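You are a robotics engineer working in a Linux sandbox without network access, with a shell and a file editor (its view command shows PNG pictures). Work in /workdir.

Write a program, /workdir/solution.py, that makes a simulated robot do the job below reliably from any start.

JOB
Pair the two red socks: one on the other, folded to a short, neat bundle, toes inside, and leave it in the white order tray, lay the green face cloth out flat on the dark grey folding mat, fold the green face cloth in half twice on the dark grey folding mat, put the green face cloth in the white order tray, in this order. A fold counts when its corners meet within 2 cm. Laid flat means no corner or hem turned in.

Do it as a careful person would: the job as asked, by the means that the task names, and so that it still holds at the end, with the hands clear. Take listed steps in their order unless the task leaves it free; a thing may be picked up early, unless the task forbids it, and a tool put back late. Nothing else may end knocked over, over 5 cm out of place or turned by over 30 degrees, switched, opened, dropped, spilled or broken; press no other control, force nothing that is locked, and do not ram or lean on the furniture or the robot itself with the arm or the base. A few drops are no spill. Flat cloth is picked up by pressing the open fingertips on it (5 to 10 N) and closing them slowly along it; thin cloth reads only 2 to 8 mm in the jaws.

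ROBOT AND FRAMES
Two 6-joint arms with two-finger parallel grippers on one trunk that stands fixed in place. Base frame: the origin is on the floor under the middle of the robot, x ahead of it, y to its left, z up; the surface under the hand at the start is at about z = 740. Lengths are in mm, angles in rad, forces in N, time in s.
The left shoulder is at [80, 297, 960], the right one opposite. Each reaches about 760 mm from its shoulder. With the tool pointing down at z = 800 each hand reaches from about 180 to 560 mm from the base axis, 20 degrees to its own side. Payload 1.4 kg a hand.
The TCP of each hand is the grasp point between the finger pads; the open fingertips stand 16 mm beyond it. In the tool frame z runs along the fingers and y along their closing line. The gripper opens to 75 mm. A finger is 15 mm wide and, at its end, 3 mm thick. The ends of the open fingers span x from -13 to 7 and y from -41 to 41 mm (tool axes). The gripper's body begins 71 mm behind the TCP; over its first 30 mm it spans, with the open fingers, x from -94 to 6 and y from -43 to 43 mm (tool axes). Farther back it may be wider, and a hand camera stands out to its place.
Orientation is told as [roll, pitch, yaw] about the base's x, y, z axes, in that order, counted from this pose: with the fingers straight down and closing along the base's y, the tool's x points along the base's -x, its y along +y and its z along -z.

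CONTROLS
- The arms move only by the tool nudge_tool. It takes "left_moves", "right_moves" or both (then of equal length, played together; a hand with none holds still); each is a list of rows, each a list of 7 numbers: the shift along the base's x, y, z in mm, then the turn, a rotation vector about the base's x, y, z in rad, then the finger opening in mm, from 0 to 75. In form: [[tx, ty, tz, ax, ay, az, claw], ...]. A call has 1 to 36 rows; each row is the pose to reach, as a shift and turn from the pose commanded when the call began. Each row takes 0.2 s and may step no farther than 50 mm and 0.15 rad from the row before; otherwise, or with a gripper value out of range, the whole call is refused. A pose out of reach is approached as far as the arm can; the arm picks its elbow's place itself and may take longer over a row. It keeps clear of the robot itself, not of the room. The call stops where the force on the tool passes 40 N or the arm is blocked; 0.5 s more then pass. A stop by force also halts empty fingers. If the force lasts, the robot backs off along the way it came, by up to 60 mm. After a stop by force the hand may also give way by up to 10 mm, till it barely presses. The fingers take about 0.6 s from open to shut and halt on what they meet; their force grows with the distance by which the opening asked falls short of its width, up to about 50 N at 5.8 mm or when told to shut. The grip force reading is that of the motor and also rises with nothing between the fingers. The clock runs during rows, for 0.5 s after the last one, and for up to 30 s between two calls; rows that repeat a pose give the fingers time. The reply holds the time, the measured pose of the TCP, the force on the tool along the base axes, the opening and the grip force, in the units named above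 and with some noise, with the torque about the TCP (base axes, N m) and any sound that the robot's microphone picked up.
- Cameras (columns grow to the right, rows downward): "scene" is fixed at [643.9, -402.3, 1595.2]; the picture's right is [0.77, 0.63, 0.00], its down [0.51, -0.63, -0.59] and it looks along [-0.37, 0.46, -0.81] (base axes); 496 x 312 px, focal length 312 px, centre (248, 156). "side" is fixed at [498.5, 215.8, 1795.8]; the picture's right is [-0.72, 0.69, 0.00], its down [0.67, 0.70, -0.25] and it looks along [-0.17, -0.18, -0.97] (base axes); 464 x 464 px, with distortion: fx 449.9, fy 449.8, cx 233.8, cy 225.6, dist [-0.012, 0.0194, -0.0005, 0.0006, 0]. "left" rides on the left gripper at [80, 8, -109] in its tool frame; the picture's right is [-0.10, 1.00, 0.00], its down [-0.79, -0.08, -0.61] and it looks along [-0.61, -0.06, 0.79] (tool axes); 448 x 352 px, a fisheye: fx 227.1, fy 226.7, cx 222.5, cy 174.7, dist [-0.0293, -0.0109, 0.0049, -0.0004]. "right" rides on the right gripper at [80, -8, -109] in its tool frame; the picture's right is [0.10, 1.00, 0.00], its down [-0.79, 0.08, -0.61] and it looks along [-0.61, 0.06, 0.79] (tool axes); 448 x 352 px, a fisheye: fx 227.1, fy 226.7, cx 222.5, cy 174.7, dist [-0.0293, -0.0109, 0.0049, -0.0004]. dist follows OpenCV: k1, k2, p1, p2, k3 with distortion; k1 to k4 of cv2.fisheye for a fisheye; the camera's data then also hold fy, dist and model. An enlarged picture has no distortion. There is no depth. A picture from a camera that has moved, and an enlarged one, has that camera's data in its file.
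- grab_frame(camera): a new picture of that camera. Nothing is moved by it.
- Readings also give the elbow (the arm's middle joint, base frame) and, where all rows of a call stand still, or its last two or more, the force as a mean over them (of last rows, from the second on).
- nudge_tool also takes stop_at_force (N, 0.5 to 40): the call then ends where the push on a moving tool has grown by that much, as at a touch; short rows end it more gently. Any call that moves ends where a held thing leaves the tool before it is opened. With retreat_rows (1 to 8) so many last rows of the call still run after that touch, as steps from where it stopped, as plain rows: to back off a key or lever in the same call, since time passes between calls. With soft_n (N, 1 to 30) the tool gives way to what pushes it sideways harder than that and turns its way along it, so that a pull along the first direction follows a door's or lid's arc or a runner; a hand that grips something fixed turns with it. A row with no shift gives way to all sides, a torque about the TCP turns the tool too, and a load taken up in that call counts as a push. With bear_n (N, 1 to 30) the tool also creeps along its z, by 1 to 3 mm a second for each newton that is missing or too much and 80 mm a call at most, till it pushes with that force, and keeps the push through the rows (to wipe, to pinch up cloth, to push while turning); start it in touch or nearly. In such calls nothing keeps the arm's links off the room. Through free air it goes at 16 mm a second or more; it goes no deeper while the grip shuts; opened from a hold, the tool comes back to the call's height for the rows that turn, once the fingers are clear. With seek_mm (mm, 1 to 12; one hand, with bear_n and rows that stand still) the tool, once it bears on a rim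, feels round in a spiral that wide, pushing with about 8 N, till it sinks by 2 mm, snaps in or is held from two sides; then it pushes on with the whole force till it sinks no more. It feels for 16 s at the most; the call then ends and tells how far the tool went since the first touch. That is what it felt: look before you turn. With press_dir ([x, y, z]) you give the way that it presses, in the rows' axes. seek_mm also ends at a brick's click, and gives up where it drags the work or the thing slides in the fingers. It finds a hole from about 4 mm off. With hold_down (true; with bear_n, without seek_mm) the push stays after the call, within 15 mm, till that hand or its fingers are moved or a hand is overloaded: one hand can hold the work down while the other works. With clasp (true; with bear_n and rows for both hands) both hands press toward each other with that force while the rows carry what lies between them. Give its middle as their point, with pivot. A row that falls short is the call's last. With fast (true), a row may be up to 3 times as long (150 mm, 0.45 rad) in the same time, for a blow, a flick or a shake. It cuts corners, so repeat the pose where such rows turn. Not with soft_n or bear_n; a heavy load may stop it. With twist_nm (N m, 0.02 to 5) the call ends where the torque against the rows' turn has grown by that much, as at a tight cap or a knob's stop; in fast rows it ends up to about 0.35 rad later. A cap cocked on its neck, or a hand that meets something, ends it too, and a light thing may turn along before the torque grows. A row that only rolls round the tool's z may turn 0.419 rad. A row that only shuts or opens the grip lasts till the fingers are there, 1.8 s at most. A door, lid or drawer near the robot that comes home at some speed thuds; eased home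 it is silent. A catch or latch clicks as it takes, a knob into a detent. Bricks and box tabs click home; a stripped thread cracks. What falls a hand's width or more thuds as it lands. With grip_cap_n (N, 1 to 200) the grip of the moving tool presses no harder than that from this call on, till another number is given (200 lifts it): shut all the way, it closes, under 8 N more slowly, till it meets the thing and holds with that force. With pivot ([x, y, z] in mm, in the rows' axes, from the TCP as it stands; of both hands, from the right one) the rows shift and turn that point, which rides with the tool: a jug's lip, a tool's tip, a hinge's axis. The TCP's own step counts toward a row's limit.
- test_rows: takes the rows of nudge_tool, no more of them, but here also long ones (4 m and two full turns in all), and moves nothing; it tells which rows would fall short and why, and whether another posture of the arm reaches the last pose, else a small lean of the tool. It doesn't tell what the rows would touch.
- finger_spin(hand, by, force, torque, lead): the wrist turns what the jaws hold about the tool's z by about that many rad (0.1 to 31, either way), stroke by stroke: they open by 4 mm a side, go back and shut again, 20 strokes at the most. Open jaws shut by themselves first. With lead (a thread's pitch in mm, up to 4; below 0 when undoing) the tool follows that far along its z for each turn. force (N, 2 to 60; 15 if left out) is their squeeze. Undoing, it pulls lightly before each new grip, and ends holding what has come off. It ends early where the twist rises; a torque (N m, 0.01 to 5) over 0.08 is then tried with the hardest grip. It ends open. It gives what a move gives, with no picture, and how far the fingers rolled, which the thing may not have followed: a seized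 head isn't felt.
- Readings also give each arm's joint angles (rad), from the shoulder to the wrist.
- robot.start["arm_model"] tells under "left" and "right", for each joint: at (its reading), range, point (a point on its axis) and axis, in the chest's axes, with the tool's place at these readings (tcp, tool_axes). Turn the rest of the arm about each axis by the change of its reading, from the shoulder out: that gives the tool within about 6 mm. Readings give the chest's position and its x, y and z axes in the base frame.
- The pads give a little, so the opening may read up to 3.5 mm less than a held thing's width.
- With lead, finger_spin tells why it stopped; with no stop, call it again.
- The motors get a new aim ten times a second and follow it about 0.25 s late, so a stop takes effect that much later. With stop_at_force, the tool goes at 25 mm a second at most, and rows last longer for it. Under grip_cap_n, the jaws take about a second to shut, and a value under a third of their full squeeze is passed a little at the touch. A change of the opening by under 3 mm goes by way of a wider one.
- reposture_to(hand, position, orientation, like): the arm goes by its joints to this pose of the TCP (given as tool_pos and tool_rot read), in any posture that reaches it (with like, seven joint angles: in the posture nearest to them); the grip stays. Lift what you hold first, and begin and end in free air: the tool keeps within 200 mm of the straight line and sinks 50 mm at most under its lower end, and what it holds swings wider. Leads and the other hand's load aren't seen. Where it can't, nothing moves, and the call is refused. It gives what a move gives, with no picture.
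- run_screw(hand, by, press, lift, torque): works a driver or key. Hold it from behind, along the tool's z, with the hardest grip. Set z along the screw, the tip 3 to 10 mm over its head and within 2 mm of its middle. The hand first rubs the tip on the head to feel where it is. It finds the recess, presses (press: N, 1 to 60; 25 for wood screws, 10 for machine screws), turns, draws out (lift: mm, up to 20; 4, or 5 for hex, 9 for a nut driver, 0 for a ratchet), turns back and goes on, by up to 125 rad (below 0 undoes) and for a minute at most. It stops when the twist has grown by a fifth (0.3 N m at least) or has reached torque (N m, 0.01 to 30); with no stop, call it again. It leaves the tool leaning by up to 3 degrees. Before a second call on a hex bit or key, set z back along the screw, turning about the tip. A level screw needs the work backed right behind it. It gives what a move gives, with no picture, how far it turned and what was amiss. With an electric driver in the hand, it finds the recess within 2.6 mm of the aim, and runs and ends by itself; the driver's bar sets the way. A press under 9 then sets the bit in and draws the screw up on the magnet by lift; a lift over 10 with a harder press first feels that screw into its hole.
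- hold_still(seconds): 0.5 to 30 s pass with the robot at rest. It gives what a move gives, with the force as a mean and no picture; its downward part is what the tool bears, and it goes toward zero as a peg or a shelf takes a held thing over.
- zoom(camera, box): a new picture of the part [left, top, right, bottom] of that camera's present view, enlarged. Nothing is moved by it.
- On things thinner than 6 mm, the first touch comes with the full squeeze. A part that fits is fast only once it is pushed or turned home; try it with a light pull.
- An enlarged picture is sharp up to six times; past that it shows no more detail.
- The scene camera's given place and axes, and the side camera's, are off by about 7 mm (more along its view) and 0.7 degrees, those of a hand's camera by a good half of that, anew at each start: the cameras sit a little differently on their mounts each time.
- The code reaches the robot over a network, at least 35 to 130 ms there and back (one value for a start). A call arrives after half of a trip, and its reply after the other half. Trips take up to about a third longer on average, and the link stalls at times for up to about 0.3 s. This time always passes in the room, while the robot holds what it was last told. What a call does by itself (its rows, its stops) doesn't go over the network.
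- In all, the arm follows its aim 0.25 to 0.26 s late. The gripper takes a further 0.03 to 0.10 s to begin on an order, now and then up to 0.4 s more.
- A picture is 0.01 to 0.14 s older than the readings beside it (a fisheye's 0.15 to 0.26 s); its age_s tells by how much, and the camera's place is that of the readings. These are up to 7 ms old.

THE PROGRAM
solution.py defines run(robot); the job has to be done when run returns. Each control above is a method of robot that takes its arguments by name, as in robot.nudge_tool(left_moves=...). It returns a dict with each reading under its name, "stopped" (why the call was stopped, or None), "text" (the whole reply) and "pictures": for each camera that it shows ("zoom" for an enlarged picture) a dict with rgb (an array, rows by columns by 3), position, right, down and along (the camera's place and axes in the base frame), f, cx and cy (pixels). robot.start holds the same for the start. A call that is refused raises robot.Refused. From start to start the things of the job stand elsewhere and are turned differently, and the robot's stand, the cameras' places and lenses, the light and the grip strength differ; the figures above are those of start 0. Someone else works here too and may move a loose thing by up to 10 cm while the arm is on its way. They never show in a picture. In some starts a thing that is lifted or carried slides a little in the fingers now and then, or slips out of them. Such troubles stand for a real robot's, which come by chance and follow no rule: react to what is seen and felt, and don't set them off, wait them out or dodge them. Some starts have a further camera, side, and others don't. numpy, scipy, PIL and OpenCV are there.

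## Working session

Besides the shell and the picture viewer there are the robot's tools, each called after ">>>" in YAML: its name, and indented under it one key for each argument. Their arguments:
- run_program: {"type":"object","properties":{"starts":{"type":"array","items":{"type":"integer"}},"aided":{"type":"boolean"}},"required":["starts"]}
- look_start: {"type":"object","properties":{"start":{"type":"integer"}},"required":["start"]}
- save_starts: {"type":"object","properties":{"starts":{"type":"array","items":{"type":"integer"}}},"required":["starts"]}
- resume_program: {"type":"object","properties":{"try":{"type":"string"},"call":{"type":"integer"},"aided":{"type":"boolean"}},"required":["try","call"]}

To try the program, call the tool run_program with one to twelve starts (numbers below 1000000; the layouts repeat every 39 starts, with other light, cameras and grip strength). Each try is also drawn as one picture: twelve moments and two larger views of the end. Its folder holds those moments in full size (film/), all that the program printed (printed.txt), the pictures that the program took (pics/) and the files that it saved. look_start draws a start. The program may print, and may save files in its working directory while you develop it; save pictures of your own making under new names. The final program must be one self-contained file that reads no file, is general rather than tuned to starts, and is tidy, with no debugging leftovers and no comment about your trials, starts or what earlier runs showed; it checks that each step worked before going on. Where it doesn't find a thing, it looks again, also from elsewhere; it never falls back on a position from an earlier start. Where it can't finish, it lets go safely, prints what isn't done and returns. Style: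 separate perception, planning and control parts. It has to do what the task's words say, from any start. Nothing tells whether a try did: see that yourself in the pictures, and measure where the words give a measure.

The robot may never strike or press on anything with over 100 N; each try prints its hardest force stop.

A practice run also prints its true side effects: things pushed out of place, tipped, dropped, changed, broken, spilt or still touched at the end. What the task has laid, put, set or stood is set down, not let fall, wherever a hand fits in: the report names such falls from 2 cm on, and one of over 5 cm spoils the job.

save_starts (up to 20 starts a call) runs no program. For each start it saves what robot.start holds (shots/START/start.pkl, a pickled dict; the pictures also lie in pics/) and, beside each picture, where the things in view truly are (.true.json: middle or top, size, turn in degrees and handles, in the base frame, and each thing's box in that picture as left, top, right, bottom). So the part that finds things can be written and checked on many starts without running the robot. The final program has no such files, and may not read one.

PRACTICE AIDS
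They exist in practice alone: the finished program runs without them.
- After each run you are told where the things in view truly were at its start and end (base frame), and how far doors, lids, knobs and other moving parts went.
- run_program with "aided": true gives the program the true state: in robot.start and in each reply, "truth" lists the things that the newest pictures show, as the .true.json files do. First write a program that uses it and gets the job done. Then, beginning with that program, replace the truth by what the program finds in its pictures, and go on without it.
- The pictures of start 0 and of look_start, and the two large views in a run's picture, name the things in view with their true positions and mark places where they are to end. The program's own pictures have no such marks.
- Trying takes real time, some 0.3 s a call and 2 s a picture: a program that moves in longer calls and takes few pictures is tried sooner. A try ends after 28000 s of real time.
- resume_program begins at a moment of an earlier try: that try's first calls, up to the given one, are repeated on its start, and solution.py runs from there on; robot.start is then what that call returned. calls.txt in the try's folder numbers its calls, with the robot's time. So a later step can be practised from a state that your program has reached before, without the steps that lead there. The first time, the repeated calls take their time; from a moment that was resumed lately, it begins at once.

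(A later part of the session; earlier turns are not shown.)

```bash
cd /workdir; ls runs/036_start241/pics | grep png | tr '\n' ' '; python3 - <<'E'
import cv2,numpy as np,glob
fs=[f for f in sorted(glob.glob('runs/036_start241/pics/*.png')) if '000' not in f]
r=lambda im,h:cv2.resize(im,None,fx=h/im.shape[0],fy=h/im.shape[0])
cv2.imwrite('dev/m1.png',np.hstack([r(cv2.imread(f),280) for f in fs[:4]]))
E
cat > dev/gaps.py <<'E'
"""gaps.py RUN...: the jaws' readings after the lift and at the end of each sock move"""
import sys,glob,re
for run in sys.argv[1:]:
  for d in sorted(glob.glob(f'/workdir/runs/{run}_start*')):
    out=[]; tag=None
    for l in open(d+'/log.txt'):
        if l.startswith('== DO'):
            tag=l.split()[2]; out.append(' '+tag+':'); on=False
            if tag in('drag','lay_out','f1'): out.pop(); break
        if tag and "'grip_cap_n': 45" in l: on=True; continue
        if tag and on and l.startswith('#'):
            g=[x for x in re.findall(r'g=([\d.]+)/',l) if float(x)<15]
            if g and (len(out[-1])<14 or tag=='stack' and len(out[-1])<20): out[-1]+='/'.join(g)+'>'
    print(d[-3:],''.join(out))
E
python3 dev/gaps.py 035 036; sed -n 135,244p src/p1_calib.py
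```

```text
000_left.png 000_right.png 000_scene.png 000_side.png 002_scene.png 004_left.png 008_right.png 012_left.png 195  stack:2.2/2.4>2.2/2.0> toe:3.5>3.2>3.2> cuff:3.3>3.3> stow:7.7>7.7>
196  stack:2.1/2.1>2.0/2.1> toe:2.8>2.8>2.8> cuff:3.4>3.3> stow:6.8>6.5>
197  stack:1.8/2.1>1.8/2.1> toe:3.2>3.2>3.2> cuff:3.0>2.9> stow:7.6>7.5>
199  stack:1.8/2.1>1.8/2.1> toe:3.7>3.6>3.6> cuff:2.8>2.8> stow:7.3>7.2>
200  stack:1.7/1.9>1.7/1.9> toe:2.8>2.8>2.8> cuff:4.0>3.9> stow:7.4>7.1>
207  stack:1.9/1.8>1.8/1.8> toe:3.3>3.3>3.3> cuff:3.4>3.4> stow:7.8>7.8>
215  stack:2.2/1.7>2.2/1.7> toe:3.0>2.9>2.9> cuff:3.3>3.6> stow:6.9>6.8>
217  stack:1.9/2.0>1.9/2.0> toe:3.4>3.4>3.4> cuff:4.0>3.6> stow:7.5>7.3>
219  stack:1.8/2.2>1.8/2.2> toe:2.7>2.7>2.7> cuff:3.3>3.3> stow:7.6>7.5>
224  stack:1.8/1.8>1.8/1.8> toe:3.0>3.0>3.0> cuff:2.7>2.7> stow:4.7>4.6>
227  stack:2.5/1.7>2.5/1.7> toe:3.1>3.1>3.1> cuff:3.4>3.3> stow:6.1>6.0>
231  stack:1.9/1.7>1.8/1.7> toe:2.8>2.8>2.8> cuff:3.2>2.9> stow:7.5>7.5>
234  stack:2.4/2.1>2.4/2.0> toe:3.3>3.1>3.1> cuff:3.6>3.6> stow:7.2>7.2>
235  stack:1.5/2.2>1.5/2.2> toe:3.5>3.3>3.3> cuff:3.0>3.2> stow:7.9>8.0>
236  stack:1.6/1.8>1.6/1.8> toe:3.0>3.0>3.0> cuff:3.5>3.4> stow:7.5>7.5>
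241 
243  stack:2.0/2.0>2.0/1.8> toe:3.3>3.2>3.2> cuff:3.3>3.3> stow:7.0>7.0>
246  stack:1.7/1.9>1.5/1.9> toe:3.2>3.1>3.1> cuff:3.1>3.0> stow:6.5>6.4>
249  stack:2.5/1.9>2.5/1.9> toe:2.9>2.7>2.7> cuff:3.0>3.0> stow:7.9>7.7>
254  stack:2.1/1.7>2.1/1.6> toe:3.1>3.1>3.1> cuff:2.9>2.3> cuff:2.0>1.9>
256  stack:1.7/1.8>1.6/1.8> toe:3.2>3.1>3.1> cuff:3.2>3.2> stow:7.1>6.8>
258  stack:2.1/1.9>2.1/1.9> toe:2.7>2.7>2.7> cuff:3.1>2.7> stow:6.0>5.9>
263  stack:1.7/2.1>1.7/2.1> toe:3.3>2.7>2.7> cuff:2.9>2.9> stow:4.6>4.7>
266  stack:2.5/1.8>2.5/1.8> toe:3.2>3.0>3.0> cuff:3.8>3.7> stow:5.5>5.5>

def squared_up(close, wide, mat):
    """A close view, corrected as much as it takes to put the mat in its place in the wide view from the same spot."""
    edges = mat_edges(wide, mat, 30)

    def moved(view, x):
        return view.placed(view.position + 5 * x[:3], view.axes @ turn(0.012 * x[3:]))

    def misses(x):
        return np.concatenate([x] + [off / np.sqrt(0.3 * len(off)) for off in edge_misses(moved(wide, x), edges, mat)])

    return moved(close, least_squares(misses, np.zeros(6), loss="soft_l1").x)


def finger_end(sign, gap):
    return np.array([5.3, sign * (gap / 2 + 2.3), 16.0])


def find_fingertips(view, tool, gap):
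    """Where the dark fingertips show in their hand's picture, as (side, pixel)."""
    bright, found = cv2.GaussianBlur(view.rgb.max(2).astype(np.float32), (0, 0), 0.5), []
    for sign in (-1, 1):
        x, y = np.round(view.pixels(tool.p + tool.R @ finger_end(sign, gap))).astype(int) - [24, 22]
        window = bright[y:y + 62, x:x + 48]
        dark, behind = np.percentile(window, 6), np.median(window[:10])
        if behind < 1.8 * dark:
            continue
        finger = cv2.resize(window, None, fx=4, fy=4) < (dark + min(behind, 2.8 * dark)) / 2
        rows, columns = np.nonzero(parts(finger, 1)[0])
        end = rows < rows.min() + 8
        if rows.min() > 0 and np.ptp(columns[end]) < 32:
            found.append((sign, (np.array([columns[end].mean(), rows.min()]) + 0.5) / 4 - 0.5 + [x, y]))
    return found


Shot = namedtuple("Shot", "camera view tool jacobian tips gap", defaults=(None, None, (), 0))


class Calibration:
    """How far the cameras and the hands truly are from where they are said to be.

    A fixed camera has a shift and a turn. A hand has an offset for each joint, a shift and a turn of the
    whole arm, and a shift and a turn of its camera on the gripper. Straight ahead of its shoulder,
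    the hand may be turned by some degrees but is never far out of place.
    """

    FIXED_SPREAD = np.repeat([6.0, 0.009], 3)
    HAND_SPREAD = np.r_[0.007, 0.012, 0.012, 0.06, 0.025, 0.04, np.repeat([5.0, 0.005, 4.0, 0.005], 3)]

    def __init__(self, cameras, chains, mat):
        self.mat = mat
        self.spread = {name: self.HAND_SPREAD if name in HANDS else self.FIXED_SPREAD for name in cameras}
        self.error = {name: 0 * spread for name, spread in self.spread.items()}
        self.ahead = {hand: chain.jacobian(Pose(at_height(chain.base + [320, 0, 0], 880), tool_axes(0.0)))[:3]
                      for hand, chain in chains.items()}

    def arm_shift(self, hand):
        return self.error[hand][6:9] - self.ahead[hand] @ self.error[hand][:6]

    def tool_error(self, hand, jacobian):
        change = jacobian @ self.error[hand][:6]
        return change[:3] + self.arm_shift(hand), turn(change[3:] + self.error[hand][9:12])

    def true_tool(self, hand, read, jacobian):
        shift, twist = self.tool_error(hand, jacobian)
        return Pose(read.p + shift, twist @ read.R)

    def true_view(self, camera, view, tool=None, jacobian=None):
        error = self.error[camera]
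        if camera not in HANDS:
            return view.placed(view.position + error[:3], view.axes @ turn(error[3:]))
        true = self.true_tool(camera, tool, jacobian)
        mount = tool.R.T @ (view.position - tool.p) + error[12:15]
        return view.placed(true.p + true.R @ mount, view.axes @ tool.R @ turn(error[15:]) @ true.R.T)

    def _view(self, shot):
        return self.true_view(shot.camera, shot.view, shot.tool, shot.jacobian)

    def _misses(self, shot, edges):
        view = self._view(shot)
        misses = [off / np.sqrt(len(off) * (0.6 if shot.camera in HANDS else 0.2))
                  for off in edge_misses(view, edges, self.mat)]
        for sign, pixel in shot.tips:
            true = self.true_tool(shot.camera, shot.tool, shot.jacobian)
            misses.append((view.pixels(true.p + true.R @ finger_end(sign, shot.gap)) - pixel) / 2)
        return misses

    def fit(self, shots):
        """Fits all errors and the mat to the mat's edges and the fingertips in the shots, in ever finer rounds."""
        names, mat = list(self.spread), np.array(self.mat)
        splits = np.cumsum([len(self.spread[name]) for name in names])
        x = np.zeros(splits[-1] + 5)

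        def misses(guess, found):
            *errors, change = np.split(guess, splits)
            self.error = {name: error * self.spread[name] for name, error in zip(names, errors)}
            self.mat = Rect(*(mat + change * [50, 50, 0.2, 50, 50]))
            return np.concatenate([guess] + [miss for seen in zip(shots, found) for miss in self._misses(*seen)])

        for reach, tolerated in ((60, 8.0), (35, 2.0), (20, 0.5)):
            edges = [mat_edges(self._view(shot), self.mat, reach) for shot in shots]

            def outliers_lightly(squares):
                soft = 1 + squares / tolerated
                rho = np.array([tolerated * np.log(soft), 1 / soft, -1 / soft ** 2 / tolerated])
                rho[:, :len(x)] = [squares[:len(x)], np.ones(len(x)), np.zeros(len(x))]
                return rho

            x = least_squares(misses, x, loss=outliers_lightly, max_nfev=12, args=(edges,)).x
            misses(x, edges)
```

```bash
cd /workdir; wc -l src/*.py; cat src/p0_head.py src/p1_calib.py
```

```text
  286 src/p0_head.py
  244 src/p1_calib.py
   72 src/p2_socks.py
  121 src/p3_cloth.py
  126 src/p3_eyes.py
  436 src/p4_plan.py
  258 src/p5_control.py
  292 src/p6_job.py
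 1835 total
"""Pairs two socks, lays out and folds a face cloth, and puts both in the order tray.

Lengths are in mm and angles in rad, in the robot's base frame.
"""
from collections import namedtuple
from contextlib import suppress
from itertools import combinations, permutations, product

import cv2
import numpy as np
from scipy import ndimage, sparse
from scipy.optimize import least_squares
from scipy.sparse.csgraph import dijkstra
from scipy.spatial import cKDTree
from scipy.spatial.transform import Rotation

HANDS = ("left", "right")
SIDE = {"left": 1.0, "right": -1.0}
MAT_Z = 742.0                       # height of the work surface
TRAY_HEIGHT = 40.0
TRAY_SIZE = (340.0, 210.0)
TRAY_WALL = 6.0
CLOTH_SIDE = 278.0
SOCK_LENGTH = 308.0
SOCK_WIDTH = 62.0
THINNEST = 1.2                      # the jaws read more than this with any fabric in them
TIP = np.array([3.0, 0.0, 16.0])    # middle between the fingertips, in the tool frame
UP = np.array([0.0, 0.0, 1.0])


class Unfinished(Exception):
    """A step of the job could not be done."""


class Setback(Exception):
    """A manoeuvre went wrong; it can be tried again after a new look."""


class OutOfReach(Setback):
    """An arm has fallen short of a pose."""


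class Blocked(Setback):
    """A hand has met something hard."""


# ======================================================================================
# Geometry
# ======================================================================================

Pose = namedtuple("Pose", "p R")


def turn(vector):
    vector = np.asarray(vector, float)
    if vector.ndim == 1:
        return cv2.Rodrigues(vector)[0]
    return Rotation.from_rotvec(vector.reshape(-1, 3)).as_matrix().reshape(vector.shape + (3,))


def turn_vector(matrix):
    return Rotation.from_matrix(matrix).as_rotvec()


def length(v):
    return np.linalg.norm(v, axis=-1)


def dot(a, b):
    return (a * b).sum(-1)


def unit(v):
    return v / (np.linalg.norm(v, axis=-1, keepdims=True) + 1e-9)


def heading(v):
    return np.arctan2(v[..., 1], v[..., 0])


def direction(angle):
    return np.stack([np.cos(angle), np.sin(angle)], -1)


def left_of(v):
    return np.stack([-v[..., 1], v[..., 0]], -1)


def turned(v, angle):
    return np.cos(angle) * v + np.sin(angle) * left_of(v)


def wrap(angle, period=2 * np.pi):
    return (angle + period / 2) % period - period / 2


def at_height(xy, z):
    xy = np.asarray(xy, float)[..., :2]
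    return np.concatenate([xy, np.full(xy.shape[:-1] + (1,), float(z))], -1)


def level(xy):
    return at_height(xy, 0)


def tool_at(tip):
    """The TCP's pose for a pose of the fingertips."""
    return Pose(tip.p - tip.R @ TIP, tip.R)


def tool_axes(yaw, lean=0.0):
    """Tool turned by yaw about the vertical, its fingers leaning that way; the closing line is level."""
    return turn(np.multiply.outer(yaw, UP)) @ turn(np.multiply.outer(lean, [0, -1, 0])) @ np.diag([-1.0, 1.0, -1.0])


class Rect(namedtuple("Rect", "x y yaw long wide")):
    """A rectangle on the table."""

    @property
    def centre(self):
        return np.array([self.x, self.y])

    @property
    def axes(self):
        return np.array([direction(self.yaw), direction(self.yaw + np.pi / 2)])

    @property
    def corners(self):
        signs = np.array([[-1, -1], [1, -1], [1, 1], [-1, 1]])
        return self.centre + (signs * [self.long / 2, self.wide / 2]) @ self.axes

    def margin(self, points):
        """How far inside the rectangle the points lie."""
        local = (np.asarray(points)[..., :2] - self.centre) @ self.axes.T
        return (np.array([self.long, self.wide]) / 2 - np.abs(local)).min(-1)

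    @staticmethod
    def around(points):
        (x, y), (a, b), degrees = cv2.minAreaRect(np.asarray(points, np.float32))
        yaw = np.radians(degrees) + (np.pi / 2 if b > a else 0)
        return Rect(x, y, wrap(yaw, np.pi), max(a, b), min(a, b))


class View:
    """A picture with the camera that took it."""

    def __init__(self, picture):
        self.rgb = picture["rgb"]
        self.position = np.array(picture["position"], float)
        u, _, v = np.linalg.svd([picture["right"], picture["down"], picture["along"]])
        self.axes = u @ v
        self.focal = np.array([picture["f"], picture.get("fy", picture["f"])])
        self.middle = np.array([picture["cx"], picture["cy"]]) - 0.5
        self.dist = picture.get("dist")
        self.fisheye = picture.get("model") == "fisheye"

    def placed(self, position, axes):
        view = View.__new__(View)
        view.__dict__.update(self.__dict__, position=position, axes=axes)
        return view

    def _distort(self, xy):
        if self.dist is None:
            return xy
        r2 = (xy ** 2).sum(-1, keepdims=True)
        if self.fisheye:
            return xy * (1 + r2 * np.polyval(self.dist[::-1], r2))
        k1, k2, p1, p2, k3 = self.dist
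        cross = 2 * xy[..., :1] * xy[..., 1:]
        return xy * (1 + r2 * (k1 + r2 * (k2 + r2 * k3))) + cross * [p1, p2] + (r2 + 2 * xy ** 2) * [p2, p1]

    def pixels(self, points):
        q = (np.asarray(points, float) - self.position) @ self.axes.T
        if self.fisheye:
            xy = unit(q[..., :2]) * np.arctan2(length(q[..., :2]), q[..., 2])[..., None]
        else:
            xy = q[..., :2] / np.maximum(q[..., 2:], 1e-3)
        return self._distort(xy) * self.focal + self.middle

    def rays(self, pixels):
        seen = (np.asarray(pixels, float) - self.middle) / self.focal
        xy = seen
        for _ in range(0 if self.dist is None else 6):
            xy = xy + seen - self._distort(xy)
        if self.fisheye:
            angle = length(xy)[..., None]
            return np.concatenate([unit(xy) * np.sin(angle), np.cos(angle)], -1) @ self.axes
        return unit(np.concatenate([xy, np.ones_like(xy[..., :1])], -1)) @ self.axes

    def on_plane(self, pixels, z):
        rays = self.rays(pixels)
        return (self.position + rays * (z - self.position[2]) / rays[..., 2:])[..., :2]

    def sample(self, image, points):
        """Values of an image of this view at points in space; NaN outside the picture."""
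        uv = self.pixels(points)
        return ndimage.map_coordinates(np.asarray(image, np.float32), [uv[..., 1], uv[..., 0]],
                                       order=1, cval=np.nan)


class Grid:
    """A square-celled map of a part of the table; columns run along x and rows along y."""

    def __init__(self, low, high, cell):
        self.low, self.cell = np.asarray(low, float), cell
        self.xy = np.stack(np.meshgrid(np.arange(low[0], high[0], cell), np.arange(low[1], high[1], cell)), -1)

    def warp(self, view, z):
        uv = view.pixels(at_height(self.xy, z)).astype(np.float32)
        return cv2.remap(view.rgb, uv[..., 0], uv[..., 1], cv2.INTER_LINEAR)

    def place(self, cells):
        return self.low + np.asarray(cells, float) * self.cell

    def cells(self, xy):
        return (np.asarray(xy, float)[..., :2] - self.low) / self.cell

    def outline(self, mask):
        """The outer contour of a mask's largest part, anticlockwise."""
        contours, _ = cv2.findContours(mask.astype(np.uint8), cv2.RETR_EXTERNAL, cv2.CHAIN_APPROX_NONE)
        contour = max(contours, key=cv2.contourArea)
        return self.place(contour[::1 if cv2.contourArea(contour, True) > 0 else -1, 0])


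class Kinematics:
    """An arm: a swing, three pitch joints, a sideways wrist joint and a roll. Poses may be stacked."""

    # Balls that cover the fingers, the gripper and its camera (tool frame), then the wrist and the forearm.
    GRIPPER = np.array([[-6, 0, -20], [-22, 30, -92], [-22, -30, -92], [-74, 32, -92], [-74, -32, -92],
                        [-44, 0, -140], [35, 0, -125], [92, 0, -122]])
    RADII = np.array([24, 28, 28, 30, 30, 32, 14, 16, 36, 38, 40, 40, 40, 40])

    def __init__(self, model, chest):
        used = [i for i, axis in enumerate(model["axis"]) if length(np.array(axis)) > 0.5]
        points = np.array(model["point"])[used] + chest
        R = Rotation.from_matrix(np.array(model["tool_axes"]).T).as_matrix()
        knuckle = points[5] + R[:, 2] * ((points[4] - points[5]) @ R[:, 2])
        self.base = at_height(points[0], points[1, 2])
        self.shoulder = length(points[1] - self.base)
        self.links = length(np.diff([*points[1:4], knuckle], axis=0))
        self.knuckle = R.T @ (knuckle - model["tcp"] - chest)
        rest = self._bends(np.array([*points[1:4], knuckle]), unit(points[1] - self.base))
        self.limits = (np.array(model["range"]) - np.array(model["at"])[:, None])[used[1:4]] + rest[:, None]
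        self.most_roll = model["range"][used[5]][1]
        self.shift = np.zeros(3)        # of the true wrist from where it is read

    @staticmethod
    def _bends(joints, out):
        links = np.diff(joints, axis=-2)
        return wrap(np.diff(np.arctan2(-links[..., 2], dot(links, out[..., None, :])), axis=-1, prepend=0))

    def _elbow_slack(self, span, out, as_read):
        """How much more the elbow may straighten. Near full stretch, true or as read, the readings are worthless."""
        error, (upper, fore, _) = dot(out, self.shift), self.links
        span = span + np.maximum(0.2 * error, -1.5 * error) + as_read * error
        return np.arccos(np.clip((span ** 2 - upper ** 2 - fore ** 2) / (2 * upper * fore), -1, 1)) - 0.2

    def solve(self, tool, as_read=False):
        """The places of shoulder, elbow, wrist and knuckle, the least angle to a pitch limit, and the roll."""
        knuckle, fingers = tool.p + tool.R @ self.knuckle, tool.R[..., 2]
        out = unit((knuckle - self.base) * [1, 1, 0])
        across = np.cross(UP, out)
        link = unit(fingers - dot(fingers, across)[..., None] * across)
        shoulder, wrist = self.base + self.shoulder * out, knuckle - self.links[2] * link
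        span, way = length(wrist - shoulder)[..., None], unit(wrist - shoulder)
        along = (span ** 2 + self.links[0] ** 2 - self.links[1] ** 2) / (2 * span)
        elbow = shoulder + along * way + np.sqrt(np.maximum(self.links[0] ** 2 - along ** 2, 0)) * np.cross(way, across)
        joints = np.stack([shoulder, elbow, wrist, knuckle], -2)
        bends = self._bends(joints, out)
        slack = np.minimum(bends - self.limits[:, 0], self.limits[:, 1] - bends).min(-1)
        slack = np.minimum(slack, self._elbow_slack(span[..., 0], out, as_read))
        back = np.cross(across, link)
        return joints, slack, np.arctan2(-dot(back, tool.R[..., 1]), dot(back, tool.R[..., 0]))

    def jacobian(self, tool):
        joints = self.solve(tool)[0]
        across = unit(np.cross(UP, joints[0] - self.base))
        axes = np.array([UP, across, across, across, unit(np.cross(across, tool.R[:, 2])), tool.R[:, 2]])
        return np.vstack([np.cross(axes, tool.p - np.array([self.base, *joints, joints[3]])).T, axes.T])

    def balls(self, tool):
        joints = self.solve(tool)[0]
        shoulder, elbow, wrist, knuckle = np.moveaxis(joints, -2, 0)
        motor = knuckle + 85 * unit(np.cross(tool.R[..., 2], np.cross(UP, shoulder - self.base)))
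        arm = np.stack([motor] + [wrist + share * (elbow - wrist) for share in np.linspace(0, 1, 5)], -2)
        return np.concatenate([tool.p[..., None, :] + self.GRIPPER @ np.swapaxes(tool.R, -1, -2), arm], -2)


# ======================================================================================
# Perception: colours, the mat, and calibration against it
# ======================================================================================

def colours(rgb, blur=0.7):
    """Redness and yellowness (log ratios, so shade has no say) and brightness."""
    image = cv2.GaussianBlur(rgb.astype(np.float32), (0, 0), blur) + 3
    r, g, b = np.log(image).transpose(2, 0, 1)
    return r - g, (r + g) / 2 - b, image.mean(2)


def red_mask(rgb):
    redness, _, bright = colours(rgb)
    return (redness > 0.33) & (bright > 22)


def green_mask(rgb):
    redness, yellowness, bright = colours(rgb)
    return (redness < -0.31) & (yellowness > 0.45 * redness - 0.05) & (bright > 12)


def parts(mask, least):
    """Connected parts of a mask with at least so many cells, largest first."""
    count, labels, stats, _ = cv2.connectedComponentsWithStats(mask.astype(np.uint8), connectivity=4)
    order = sorted(range(1, count), key=lambda i: -stats[i, cv2.CC_STAT_AREA])
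    return [labels == i for i in order if stats[i, cv2.CC_STAT_AREA] >= least]


def opened(mask, size):
    disc = cv2.getStructuringElement(cv2.MORPH_ELLIPSE, (size, size))
    return cv2.morphologyEx(mask.astype(np.uint8), cv2.MORPH_OPEN, disc) > 0


def grown(mask, size):
    return cv2.dilate(mask.astype(np.uint8), cv2.getStructuringElement(cv2.MORPH_ELLIPSE, (size, size))) > 0


BENCH = Grid((100, -600), (900, 700), 2.0)


def bench_mask(redness, yellowness, bright):
    return (yellowness > 0.07) & (np.abs(redness - 0.04) < 0.15) & (bright > 70)


def find_tray(view, last=None):
    """The tray's rim: a bright line round a white area on the yellow bench.

    Near the place where it was last seen, the tray is also found when a good part of it is hidden.
    """
    redness, yellowness, bright = colours(BENCH.warp(view, MAT_Z + TRAY_HEIGHT - 2), 0.8)
    bench = bench_mask(redness, yellowness, bright)
    if bench.sum() < 2000:
        return None
    light, tint = np.median(bright[bench]), np.median(yellowness[bench])
    pale = (yellowness < tint - 0.1) & (np.abs(redness) < 0.16)
    area = ((pale & (bright > 0.9 * light)).astype(np.float32) - (bench & (yellowness > tint - 0.07)))
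    line = np.minimum(cv2.morphologyEx(np.log(bright), cv2.MORPH_TOPHAT, np.ones((9, 9))), 0.3) * (bright > 0.8 * light)
    around, best = Grid((-220, -220), (221, 221), BENCH.cell), (0.5 if last else 0.9, None)
    moved = length(BENCH.xy - last.centre) if last else 0
    doubt = 0.05 * (1 - np.exp(-(moved / 12) ** 2)) + (moved > 130)
    for yaw in np.arange(-0.6, 0.61, 0.015):
        depth = Rect(0, 0, yaw, *TRAY_SIZE).margin(around.xy)
        inside, outside, rim = depth > 0, (depth < -2) & (depth > -16), np.exp(-((depth - 3) / 3) ** 2)
        score = cv2.filter2D(area, -1, inside / inside.sum() - 0.6 * outside / outside.sum(), borderType=0)
        score += cv2.filter2D(line, -1, 3 * rim / rim.sum(), borderType=0) - doubt
        if score.max() > best[0]:
            best = (score.max(), Rect(*BENCH.xy.reshape(-1, 2)[score.argmax()], yaw, *TRAY_SIZE))
    return best[1]


def find_mat(view):
    """The dark grey rectangle that the bench's yellow top surrounds, roughly."""
    top = BENCH.warp(view, MAT_Z)
    redness, yellowness, bright = colours(top, 1.0)
    bench = bench_mask(redness, yellowness, bright)
    if bench.sum() < 5000:
        return None
    light, tint = np.median(bright[bench]), np.median(yellowness[bench])
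    grey = (np.abs(yellowness - tint + 0.36) < 0.15) & (np.abs(redness + 0.12) < 0.2)
    grey &= (bright > 0.33 * light) & (bright < 0.72 * light)
    best, best_score = None, 0.6
    for part in parts(opened(grey | grown(red_mask(top), 5), 9), 12000):
        rect = Rect.around(BENCH.xy[part])
        rim = grown(part, 13) & ~grown(part, 5)
        score = part.sum() * BENCH.cell ** 2 / (rect.long * rect.wide) * min(1, 2 * bench[rim].mean())
        if score > best_score and rect.long < 520:
            best, best_score = rect, score
    return best


def mat_edges(view, mat, reach=45):
    """Pixels on the mat's edges near where they are expected, as (edge number, pixels)."""
    redness, yellowness, bright = colours(view.rgb)
    image = view.rgb.astype(np.float32)
    warmth = cv2.GaussianBlur(image[..., :2].mean(2) - image[..., 2], (0, 0), 0.6)
    across, found = np.arange(-reach, reach + 0.1, 0.5), []
    for number, (a, b) in enumerate(zip(mat.corners, np.roll(mat.corners, -1, 0))):
        along = np.arange(4, length(b - a) - 3, 4.0)
        points = at_height(a + along[:, None, None] * unit(b - a) - across[:, None] * left_of(unit(b - a)), MAT_Z)
        (red_in, red_out), (yellow_in, yellow_out), (bright_in, bright_out) = (
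            (values[:, :-20], values[:, 20:]) for values in
            (view.sample(channel, points) for channel in (redness, yellowness, bright)))
        like_edge = (yellow_out - yellow_in > 0.2) & (np.abs(red_out - 0.04) < 0.2) & (np.abs(red_in + 0.12) < 0.18)
        like_edge &= (bright_in > 0.38 * bright_out) & (bright_in < 0.8 * bright_out)
        slope = ndimage.gaussian_filter1d(view.sample(warmth, points), 3, axis=1, order=1)[:, 10:-10]
        slope = np.nan_to_num(np.where(like_edge, slope, 0))
        rows = np.nonzero(slope.max(1) > 1)[0]
        if len(rows) < 15:
            continue
        columns = slope[rows].argmax(1) + 10
        straight = on_one_line(along[rows], across[columns], 1.2)
        if straight.sum() >= 15:
            found.append((number, view.pixels(points[rows, columns][straight])))
    return found


def on_one_line(x, y, tolerance):
    """The largest set of points on one gently sloping line."""
    best = np.zeros(len(x), bool)
    for slope in np.arange(-0.2, 0.2, 0.004):
        rest = y - slope * x
        near = np.abs(rest[:, None] - rest) < tolerance
        best = max(best, near[near.sum(1).argmax()], key=np.sum)
    return best


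def edge_misses(view, edges, mat):
    """How far off the mat's edges their pixels fall, for each edge."""
    corners = mat.corners
    return [(view.on_plane(pixels, MAT_Z) - corners[number]) @ left_of(unit(corners[(number + 1) % 4] - corners[number]))
            for number, pixels in edges]


def squared_up(close, wide, mat):
    """A close view, corrected as much as it takes to put the mat in its place in the wide view from the same spot."""
    edges = mat_edges(wide, mat, 30)

    def moved(view, x):
        return view.placed(view.position + 5 * x[:3], view.axes @ turn(0.012 * x[3:]))

    def misses(x):
        return np.concatenate([x] + [off / np.sqrt(0.3 * len(off)) for off in edge_misses(moved(wide, x), edges, mat)])

    return moved(close, least_squares(misses, np.zeros(6), loss="soft_l1").x)


def finger_end(sign, gap):
    return np.array([5.3, sign * (gap / 2 + 2.3), 16.0])


def find_fingertips(view, tool, gap):
    """Where the dark fingertips show in their hand's picture, as (side, pixel)."""
    bright, found = cv2.GaussianBlur(view.rgb.max(2).astype(np.float32), (0, 0), 0.5), []
    for sign in (-1, 1):
        x, y = np.round(view.pixels(tool.p + tool.R @ finger_end(sign, gap))).astype(int) - [24, 22]
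        window = bright[y:y + 62, x:x + 48]
        dark, behind = np.percentile(window, 6), np.median(window[:10])
        if behind < 1.8 * dark:
            continue
        finger = cv2.resize(window, None, fx=4, fy=4) < (dark + min(behind, 2.8 * dark)) / 2
        rows, columns = np.nonzero(parts(finger, 1)[0])
        end = rows < rows.min() + 8
        if rows.min() > 0 and np.ptp(columns[end]) < 32:
            found.append((sign, (np.array([columns[end].mean(), rows.min()]) + 0.5) / 4 - 0.5 + [x, y]))
    return found


Shot = namedtuple("Shot", "camera view tool jacobian tips gap", defaults=(None, None, (), 0))


class Calibration:
    """How far the cameras and the hands truly are from where they are said to be.

    A fixed camera has a shift and a turn. A hand has an offset for each joint, a shift and a turn of the
    whole arm, and a shift and a turn of its camera on the gripper. Straight ahead of its shoulder,
    the hand may be turned by some degrees but is never far out of place.
    """

    FIXED_SPREAD = np.repeat([6.0, 0.009], 3)
    HAND_SPREAD = np.r_[0.007, 0.012, 0.012, 0.06, 0.025, 0.04, np.repeat([5.0, 0.005, 4.0, 0.005], 3)]

    def __init__(self, cameras, chains, mat):
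        self.mat = mat
        self.spread = {name: self.HAND_SPREAD if name in HANDS else self.FIXED_SPREAD for name in cameras}
        self.error = {name: 0 * spread for name, spread in self.spread.items()}
        self.ahead = {hand: chain.jacobian(Pose(at_height(chain.base + [320, 0, 0], 880), tool_axes(0.0)))[:3]
                      for hand, chain in chains.items()}

    def arm_shift(self, hand):
        return self.error[hand][6:9] - self.ahead[hand] @ self.error[hand][:6]

    def tool_error(self, hand, jacobian):
        change = jacobian @ self.error[hand][:6]
        return change[:3] + self.arm_shift(hand), turn(change[3:] + self.error[hand][9:12])

    def true_tool(self, hand, read, jacobian):
        shift, twist = self.tool_error(hand, jacobian)
        return Pose(read.p + shift, twist @ read.R)

    def true_view(self, camera, view, tool=None, jacobian=None):
        error = self.error[camera]
        if camera not in HANDS:
            return view.placed(view.position + error[:3], view.axes @ turn(error[3:]))
        true = self.true_tool(camera, tool, jacobian)
        mount = tool.R.T @ (view.position - tool.p) + error[12:15]
        return view.placed(true.p + true.R @ mount, view.axes @ tool.R @ turn(error[15:]) @ true.R.T)

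    def _view(self, shot):
        return self.true_view(shot.camera, shot.view, shot.tool, shot.jacobian)

    def _misses(self, shot, edges):
        view = self._view(shot)
        misses = [off / np.sqrt(len(off) * (0.6 if shot.camera in HANDS else 0.2))
                  for off in edge_misses(view, edges, self.mat)]
        for sign, pixel in shot.tips:
            true = self.true_tool(shot.camera, shot.tool, shot.jacobian)
            misses.append((view.pixels(true.p + true.R @ finger_end(sign, shot.gap)) - pixel) / 2)
        return misses

    def fit(self, shots):
        """Fits all errors and the mat to the mat's edges and the fingertips in the shots, in ever finer rounds."""
        names, mat = list(self.spread), np.array(self.mat)
        splits = np.cumsum([len(self.spread[name]) for name in names])
        x = np.zeros(splits[-1] + 5)

        def misses(guess, found):
            *errors, change = np.split(guess, splits)
            self.error = {name: error * self.spread[name] for name, error in zip(names, errors)}
            self.mat = Rect(*(mat + change * [50, 50, 0.2, 50, 50]))
            return np.concatenate([guess] + [miss for seen in zip(shots, found) for miss in self._misses(*seen)])

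        for reach, tolerated in ((60, 8.0), (35, 2.0), (20, 0.5)):
            edges = [mat_edges(self._view(shot), self.mat, reach) for shot in shots]

            def outliers_lightly(squares):
                soft = 1 + squares / tolerated
                rho = np.array([tolerated * np.log(soft), 1 / soft, -1 / soft ** 2 / tolerated])
                rho[:, :len(x)] = [squares[:len(x)], np.ones(len(x)), np.zeros(len(x))]
                return rho

            x = least_squares(misses, x, loss=outliers_lightly, max_nfev=12, args=(edges,)).x
            misses(x, edges)
```

```bash
cd /workdir; cat src/p2_socks.py src/p3_cloth.py
```

```text
# ======================================================================================
# Perception: socks
# ======================================================================================

class Sock(namedtuple("Sock", "toe heel cuff width points")):
    """A sock lying flat: its middle line from the toe by the heel to the cuff, and the points it covers."""

    @property
    def foot(self):
        return length(self.heel - self.toe)

    @property
    def size(self):
        return self.foot + length(self.cuff - self.heel)

    @property
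    def bulge(self):
        """The way in which the heel stands out."""
        aside = left_of(unit(self.cuff - self.toe))
        return aside * np.sign(aside @ (self.heel - self.toe))

    def at(self, s):
        """The point so far from the toe, and the way to the cuff there."""
        way = unit(self.heel - self.toe) if s < self.foot else unit(self.cuff - self.heel)
        return self.heel + (s - self.foot) * way, way


def read_sock(sight, cuffward=None):
    """Fits a bent middle line to a strip. Its cuff is the end that lies cuffward or, that unknown, the blunter one."""
    points, cell = sight.grid.xy[::2, ::2][sight.mask[::2, ::2]], 2 * sight.grid.cell
    pairs = cKDTree(points).query_pairs(2.3 * cell, output_type="ndarray")
    graph = sparse.coo_matrix((length(points[pairs[:, 0]] - points[pairs[:, 1]]), pairs.T), (len(points),) * 2)
    far = dijkstra(graph, False, 0)
    for _ in range(2):
        near, far = far, dijkstra(graph, False, np.where(np.isfinite(far), far, 0).argmax())
    share = near / (near + far)
    ends = []
    for half in (share, 1 - share):
        outer, inner = (points[(half > low) & (half < low + 0.12)].mean(0) for low in (0.14, 0.28))
        way, limb = unit(outer - inner), points[half < 0.42]
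        for _ in range(3):
            along, across = (limb - outer) @ way, (limb - outer) @ left_of(way)
            stations = along.max() - np.linspace(0.12, 0.34, 12) * far[np.isfinite(far)].max()
            slices = [across[np.abs(along - s) < 3] for s in stations]
            known = [(s, (c.min() + c.max()) / 2, np.ptp(c)) for s, c in zip(stations, slices) if len(c)]
            s, middle, width = np.transpose(known)
            slope, offset = np.polyfit(s, middle, 1)
            outer, way = outer + offset * left_of(way), unit(way + slope * left_of(way))
        along = (limb - outer) @ way
        reach = np.percentile(along, 99.5)
        ends.append(((along > reach - 14).sum() if cuffward is None else way @ cuffward, outer + reach * way, way, np.median(width) + cell))
    (_, toe, toe_way, width), (_, cuff, cuff_way, _) = sorted(ends, key=lambda end: end[0])
    heel = points[np.abs(share - 0.5) < 0.03].mean(0)
    if abs(toe_way @ left_of(cuff_way)) > 0.3:
        crossing = toe + toe_way * np.linalg.solve(np.c_[toe_way, -cuff_way], cuff - toe)[0]
        heel = crossing if length(crossing - heel) < 45 else heel
    return Sock(toe, heel, cuff, width, points)


def is_flat_sock(sight, sock):
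    return abs(sock.size / SOCK_LENGTH - 1) < 0.1 and 0.7 < sight.area / (SOCK_LENGTH * SOCK_WIDTH) < 1.15


def is_pair(sight, sock):
    """Whether one sock lies on the other all along, the toes perhaps folded in."""
    return 130 < sock.size < 1.12 * SOCK_LENGTH and sight.area < SOCK_WIDTH * (sock.size + 70)


def is_bundle(sight):
    return Rect.around(sight.outline).long < 150


# ======================================================================================
# Perception: the face cloth
# ======================================================================================

Corner = namedtuple("Corner", "p inward angle score")


def evenly(outline, step=1.0):
    """A closed outline, smoothed a little and sampled at equal steps."""
    points = ndimage.gaussian_filter1d(outline, 1.2, axis=0, mode="wrap")
    points = np.vstack([points, points[:1]])
    along = np.r_[0, np.cumsum(length(np.diff(points, axis=0)))]
    return np.stack([np.interp(np.arange(0, along[-1], step), along, values) for values in points.T], -1)


def find_corners(outline):
    """The outline's outward bends, each scored by how much it looks like a corner of the cloth."""
    def bend(reach):
        return wrap(heading(np.roll(outline, -reach, 0) - outline) - heading(outline - np.roll(outline, reach, 0)))

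    sharp = bend(8) + bend(18)
    corners = []
    for peak in np.nonzero((sharp == ndimage.maximum_filter1d(sharp, 25, mode="wrap")) & (sharp > 0.9))[0]:
        lines, runs = [], []
        for sign in (-1, 1):
            side = outline[(peak + sign * np.arange(4, 150)) % len(outline)]
            way = np.linalg.svd(side[:24] - side[:24].mean(0))[2][0]
            way = way * np.sign(way @ (side[23] - side[0]))
            astray = np.abs((side - side[:24].mean(0)) @ left_of(way)) > 1.5 + 0.08 * np.arange(len(side))
            lines.append((side[:24].mean(0), way))
            runs.append(astray.argmax() if astray.any() else len(side))
        (a, way_a), (b, way_b) = lines
        angle = np.arccos(np.clip(way_a @ way_b, -1, 1))
        point, blunt = outline[peak], 10.0
        if 0.3 < angle < 2.6:
            crossing = a + way_a * np.linalg.solve(np.c_[way_a, -way_b], b - a)[0]
            blunt = length(crossing - point)
            point = crossing if blunt < 6 else point
        score = np.exp(-((angle - np.pi / 2) / 0.4) ** 2 - (max(blunt - 2.5, 0) / 3) ** 2)
        corners.append(Corner(point, unit(way_a + way_b), angle, score * np.prod(1 - np.exp(-np.array(runs) / 35))))
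    return corners


class Sight:
    """One thing as a picture shows it, mapped onto the plane that it lies in."""

    def __init__(self, grid, top, mask, z, colour):
        self.grid, self.top, self.mask, self.z, self.colour = grid, top, ndimage.binary_fill_holes(mask), z, colour
        self.alike = (self.mask | colour(top)).astype(np.float32)
        self.outline = evenly(grid.outline(self.mask))
        self.points = grid.xy[self.mask]
        self.centre = self.points.mean(0)
        self.area = len(self.points) * grid.cell ** 2

    def covers(self, xy):
        """Whether the thing, or another of its colour, covers the points."""
        columns, rows = np.moveaxis(self.grid.cells(xy), -1, 0)
        return ndimage.map_coordinates(self.alike, [rows, columns], order=1)

    def rim(self, way):
        """The point of the outline that lies the given way from the centre."""
        return self.outline[(unit(self.outline - self.centre) @ way).argmax()]

    def shade(self):
        """Brightness against its surroundings within the thing, as a log ratio; creases show dark."""
        inside = cv2.erode(self.mask.astype(np.uint8), np.ones((7, 7))).astype(np.float32)
        light = np.log(colours(self.top, 1.0)[2])
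        around = cv2.GaussianBlur(light * inside, (0, 0), 14) / (cv2.GaussianBlur(inside, (0, 0), 14) + 1e-6)
        return (light - around) * inside


def four_corners(outline):
    """The four-sided figure that the outline's straight sides make, anticlockwise from the near right."""
    corners = Rect.around(outline).corners
    corners = np.roll(corners, -np.argmin(unit(corners - np.roll(corners, -1, 0))[:, 0]), 0)
    for _ in range(2):
        ends = []
        for a, b in zip(corners, np.roll(corners, -1, 0)):
            way = unit(b - a)
            along, aside = (outline - a) @ way, (outline - a) @ left_of(way)
            side = (np.abs(aside) < 25) & (along > 15) & (along < length(b - a) - 15)
            if side.sum() < 10:
                return corners
            slope, offset = np.polyfit(along[side], aside[side], 1)
            ends.append((a + offset * left_of(way), way + slope * left_of(way)))
        corners = np.array([p + u * np.linalg.solve(np.c_[u, -v], q - p)[0]
                            for (p, u), (q, v) in zip(ends, ends[-1:] + ends[:-1])])
    return corners


def is_folded(sight, corners, folds):
    """Whether the cloth lies smooth, in the shape that it has after so many true folds."""
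    sides = length(corners - np.roll(corners, -1, 0))
    cut_off = cKDTree(sight.outline).query(corners)[0].max()
    if folds == 0:
        return sides.min() > 265 and np.ptp(sides) < 13 and cut_off < 10 and (sight.shade() < -0.08).sum() < 900
    deep, wide = sides[::2], sides[1::2]
    if folds == 1:
        return 125 < deep.min() and deep.max() < 156 and 262 < wide.min() and wide.max() < 302 and cut_off < 25
    return 120 < sides.min() and sides.max() < 166 and cut_off < 30


def drift(view, sight, point, reach=27):
    """How far from the sight a hand's picture shows the thing around a point, and the share that still differs."""
    grid = Grid(point[:2] - 90, point[:2] + 90, 1.5)
    top = grid.warp(view, sight.z)
    seen = sight.colour(top)
    known = (length(grid.xy - point[:2]) < 85) & (view.pixels(at_height(grid.xy, sight.z))[..., 1] < 150)
    known &= top.max(2) > 0
    xy, seen = grid.xy[known], seen[known]

    def differs(shift):
        return np.abs(sight.covers(xy - shift) - seen).mean()

    best = np.zeros(2)
    for step in (reach / 3, reach / 9, reach / 27):
        best = min((best + step * np.array(s) for s in product(range(-2, 3), repeat=2)),
                   key=lambda shift: differs(shift) + 4e-5 * shift @ shift)
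    return best, differs(best)
```

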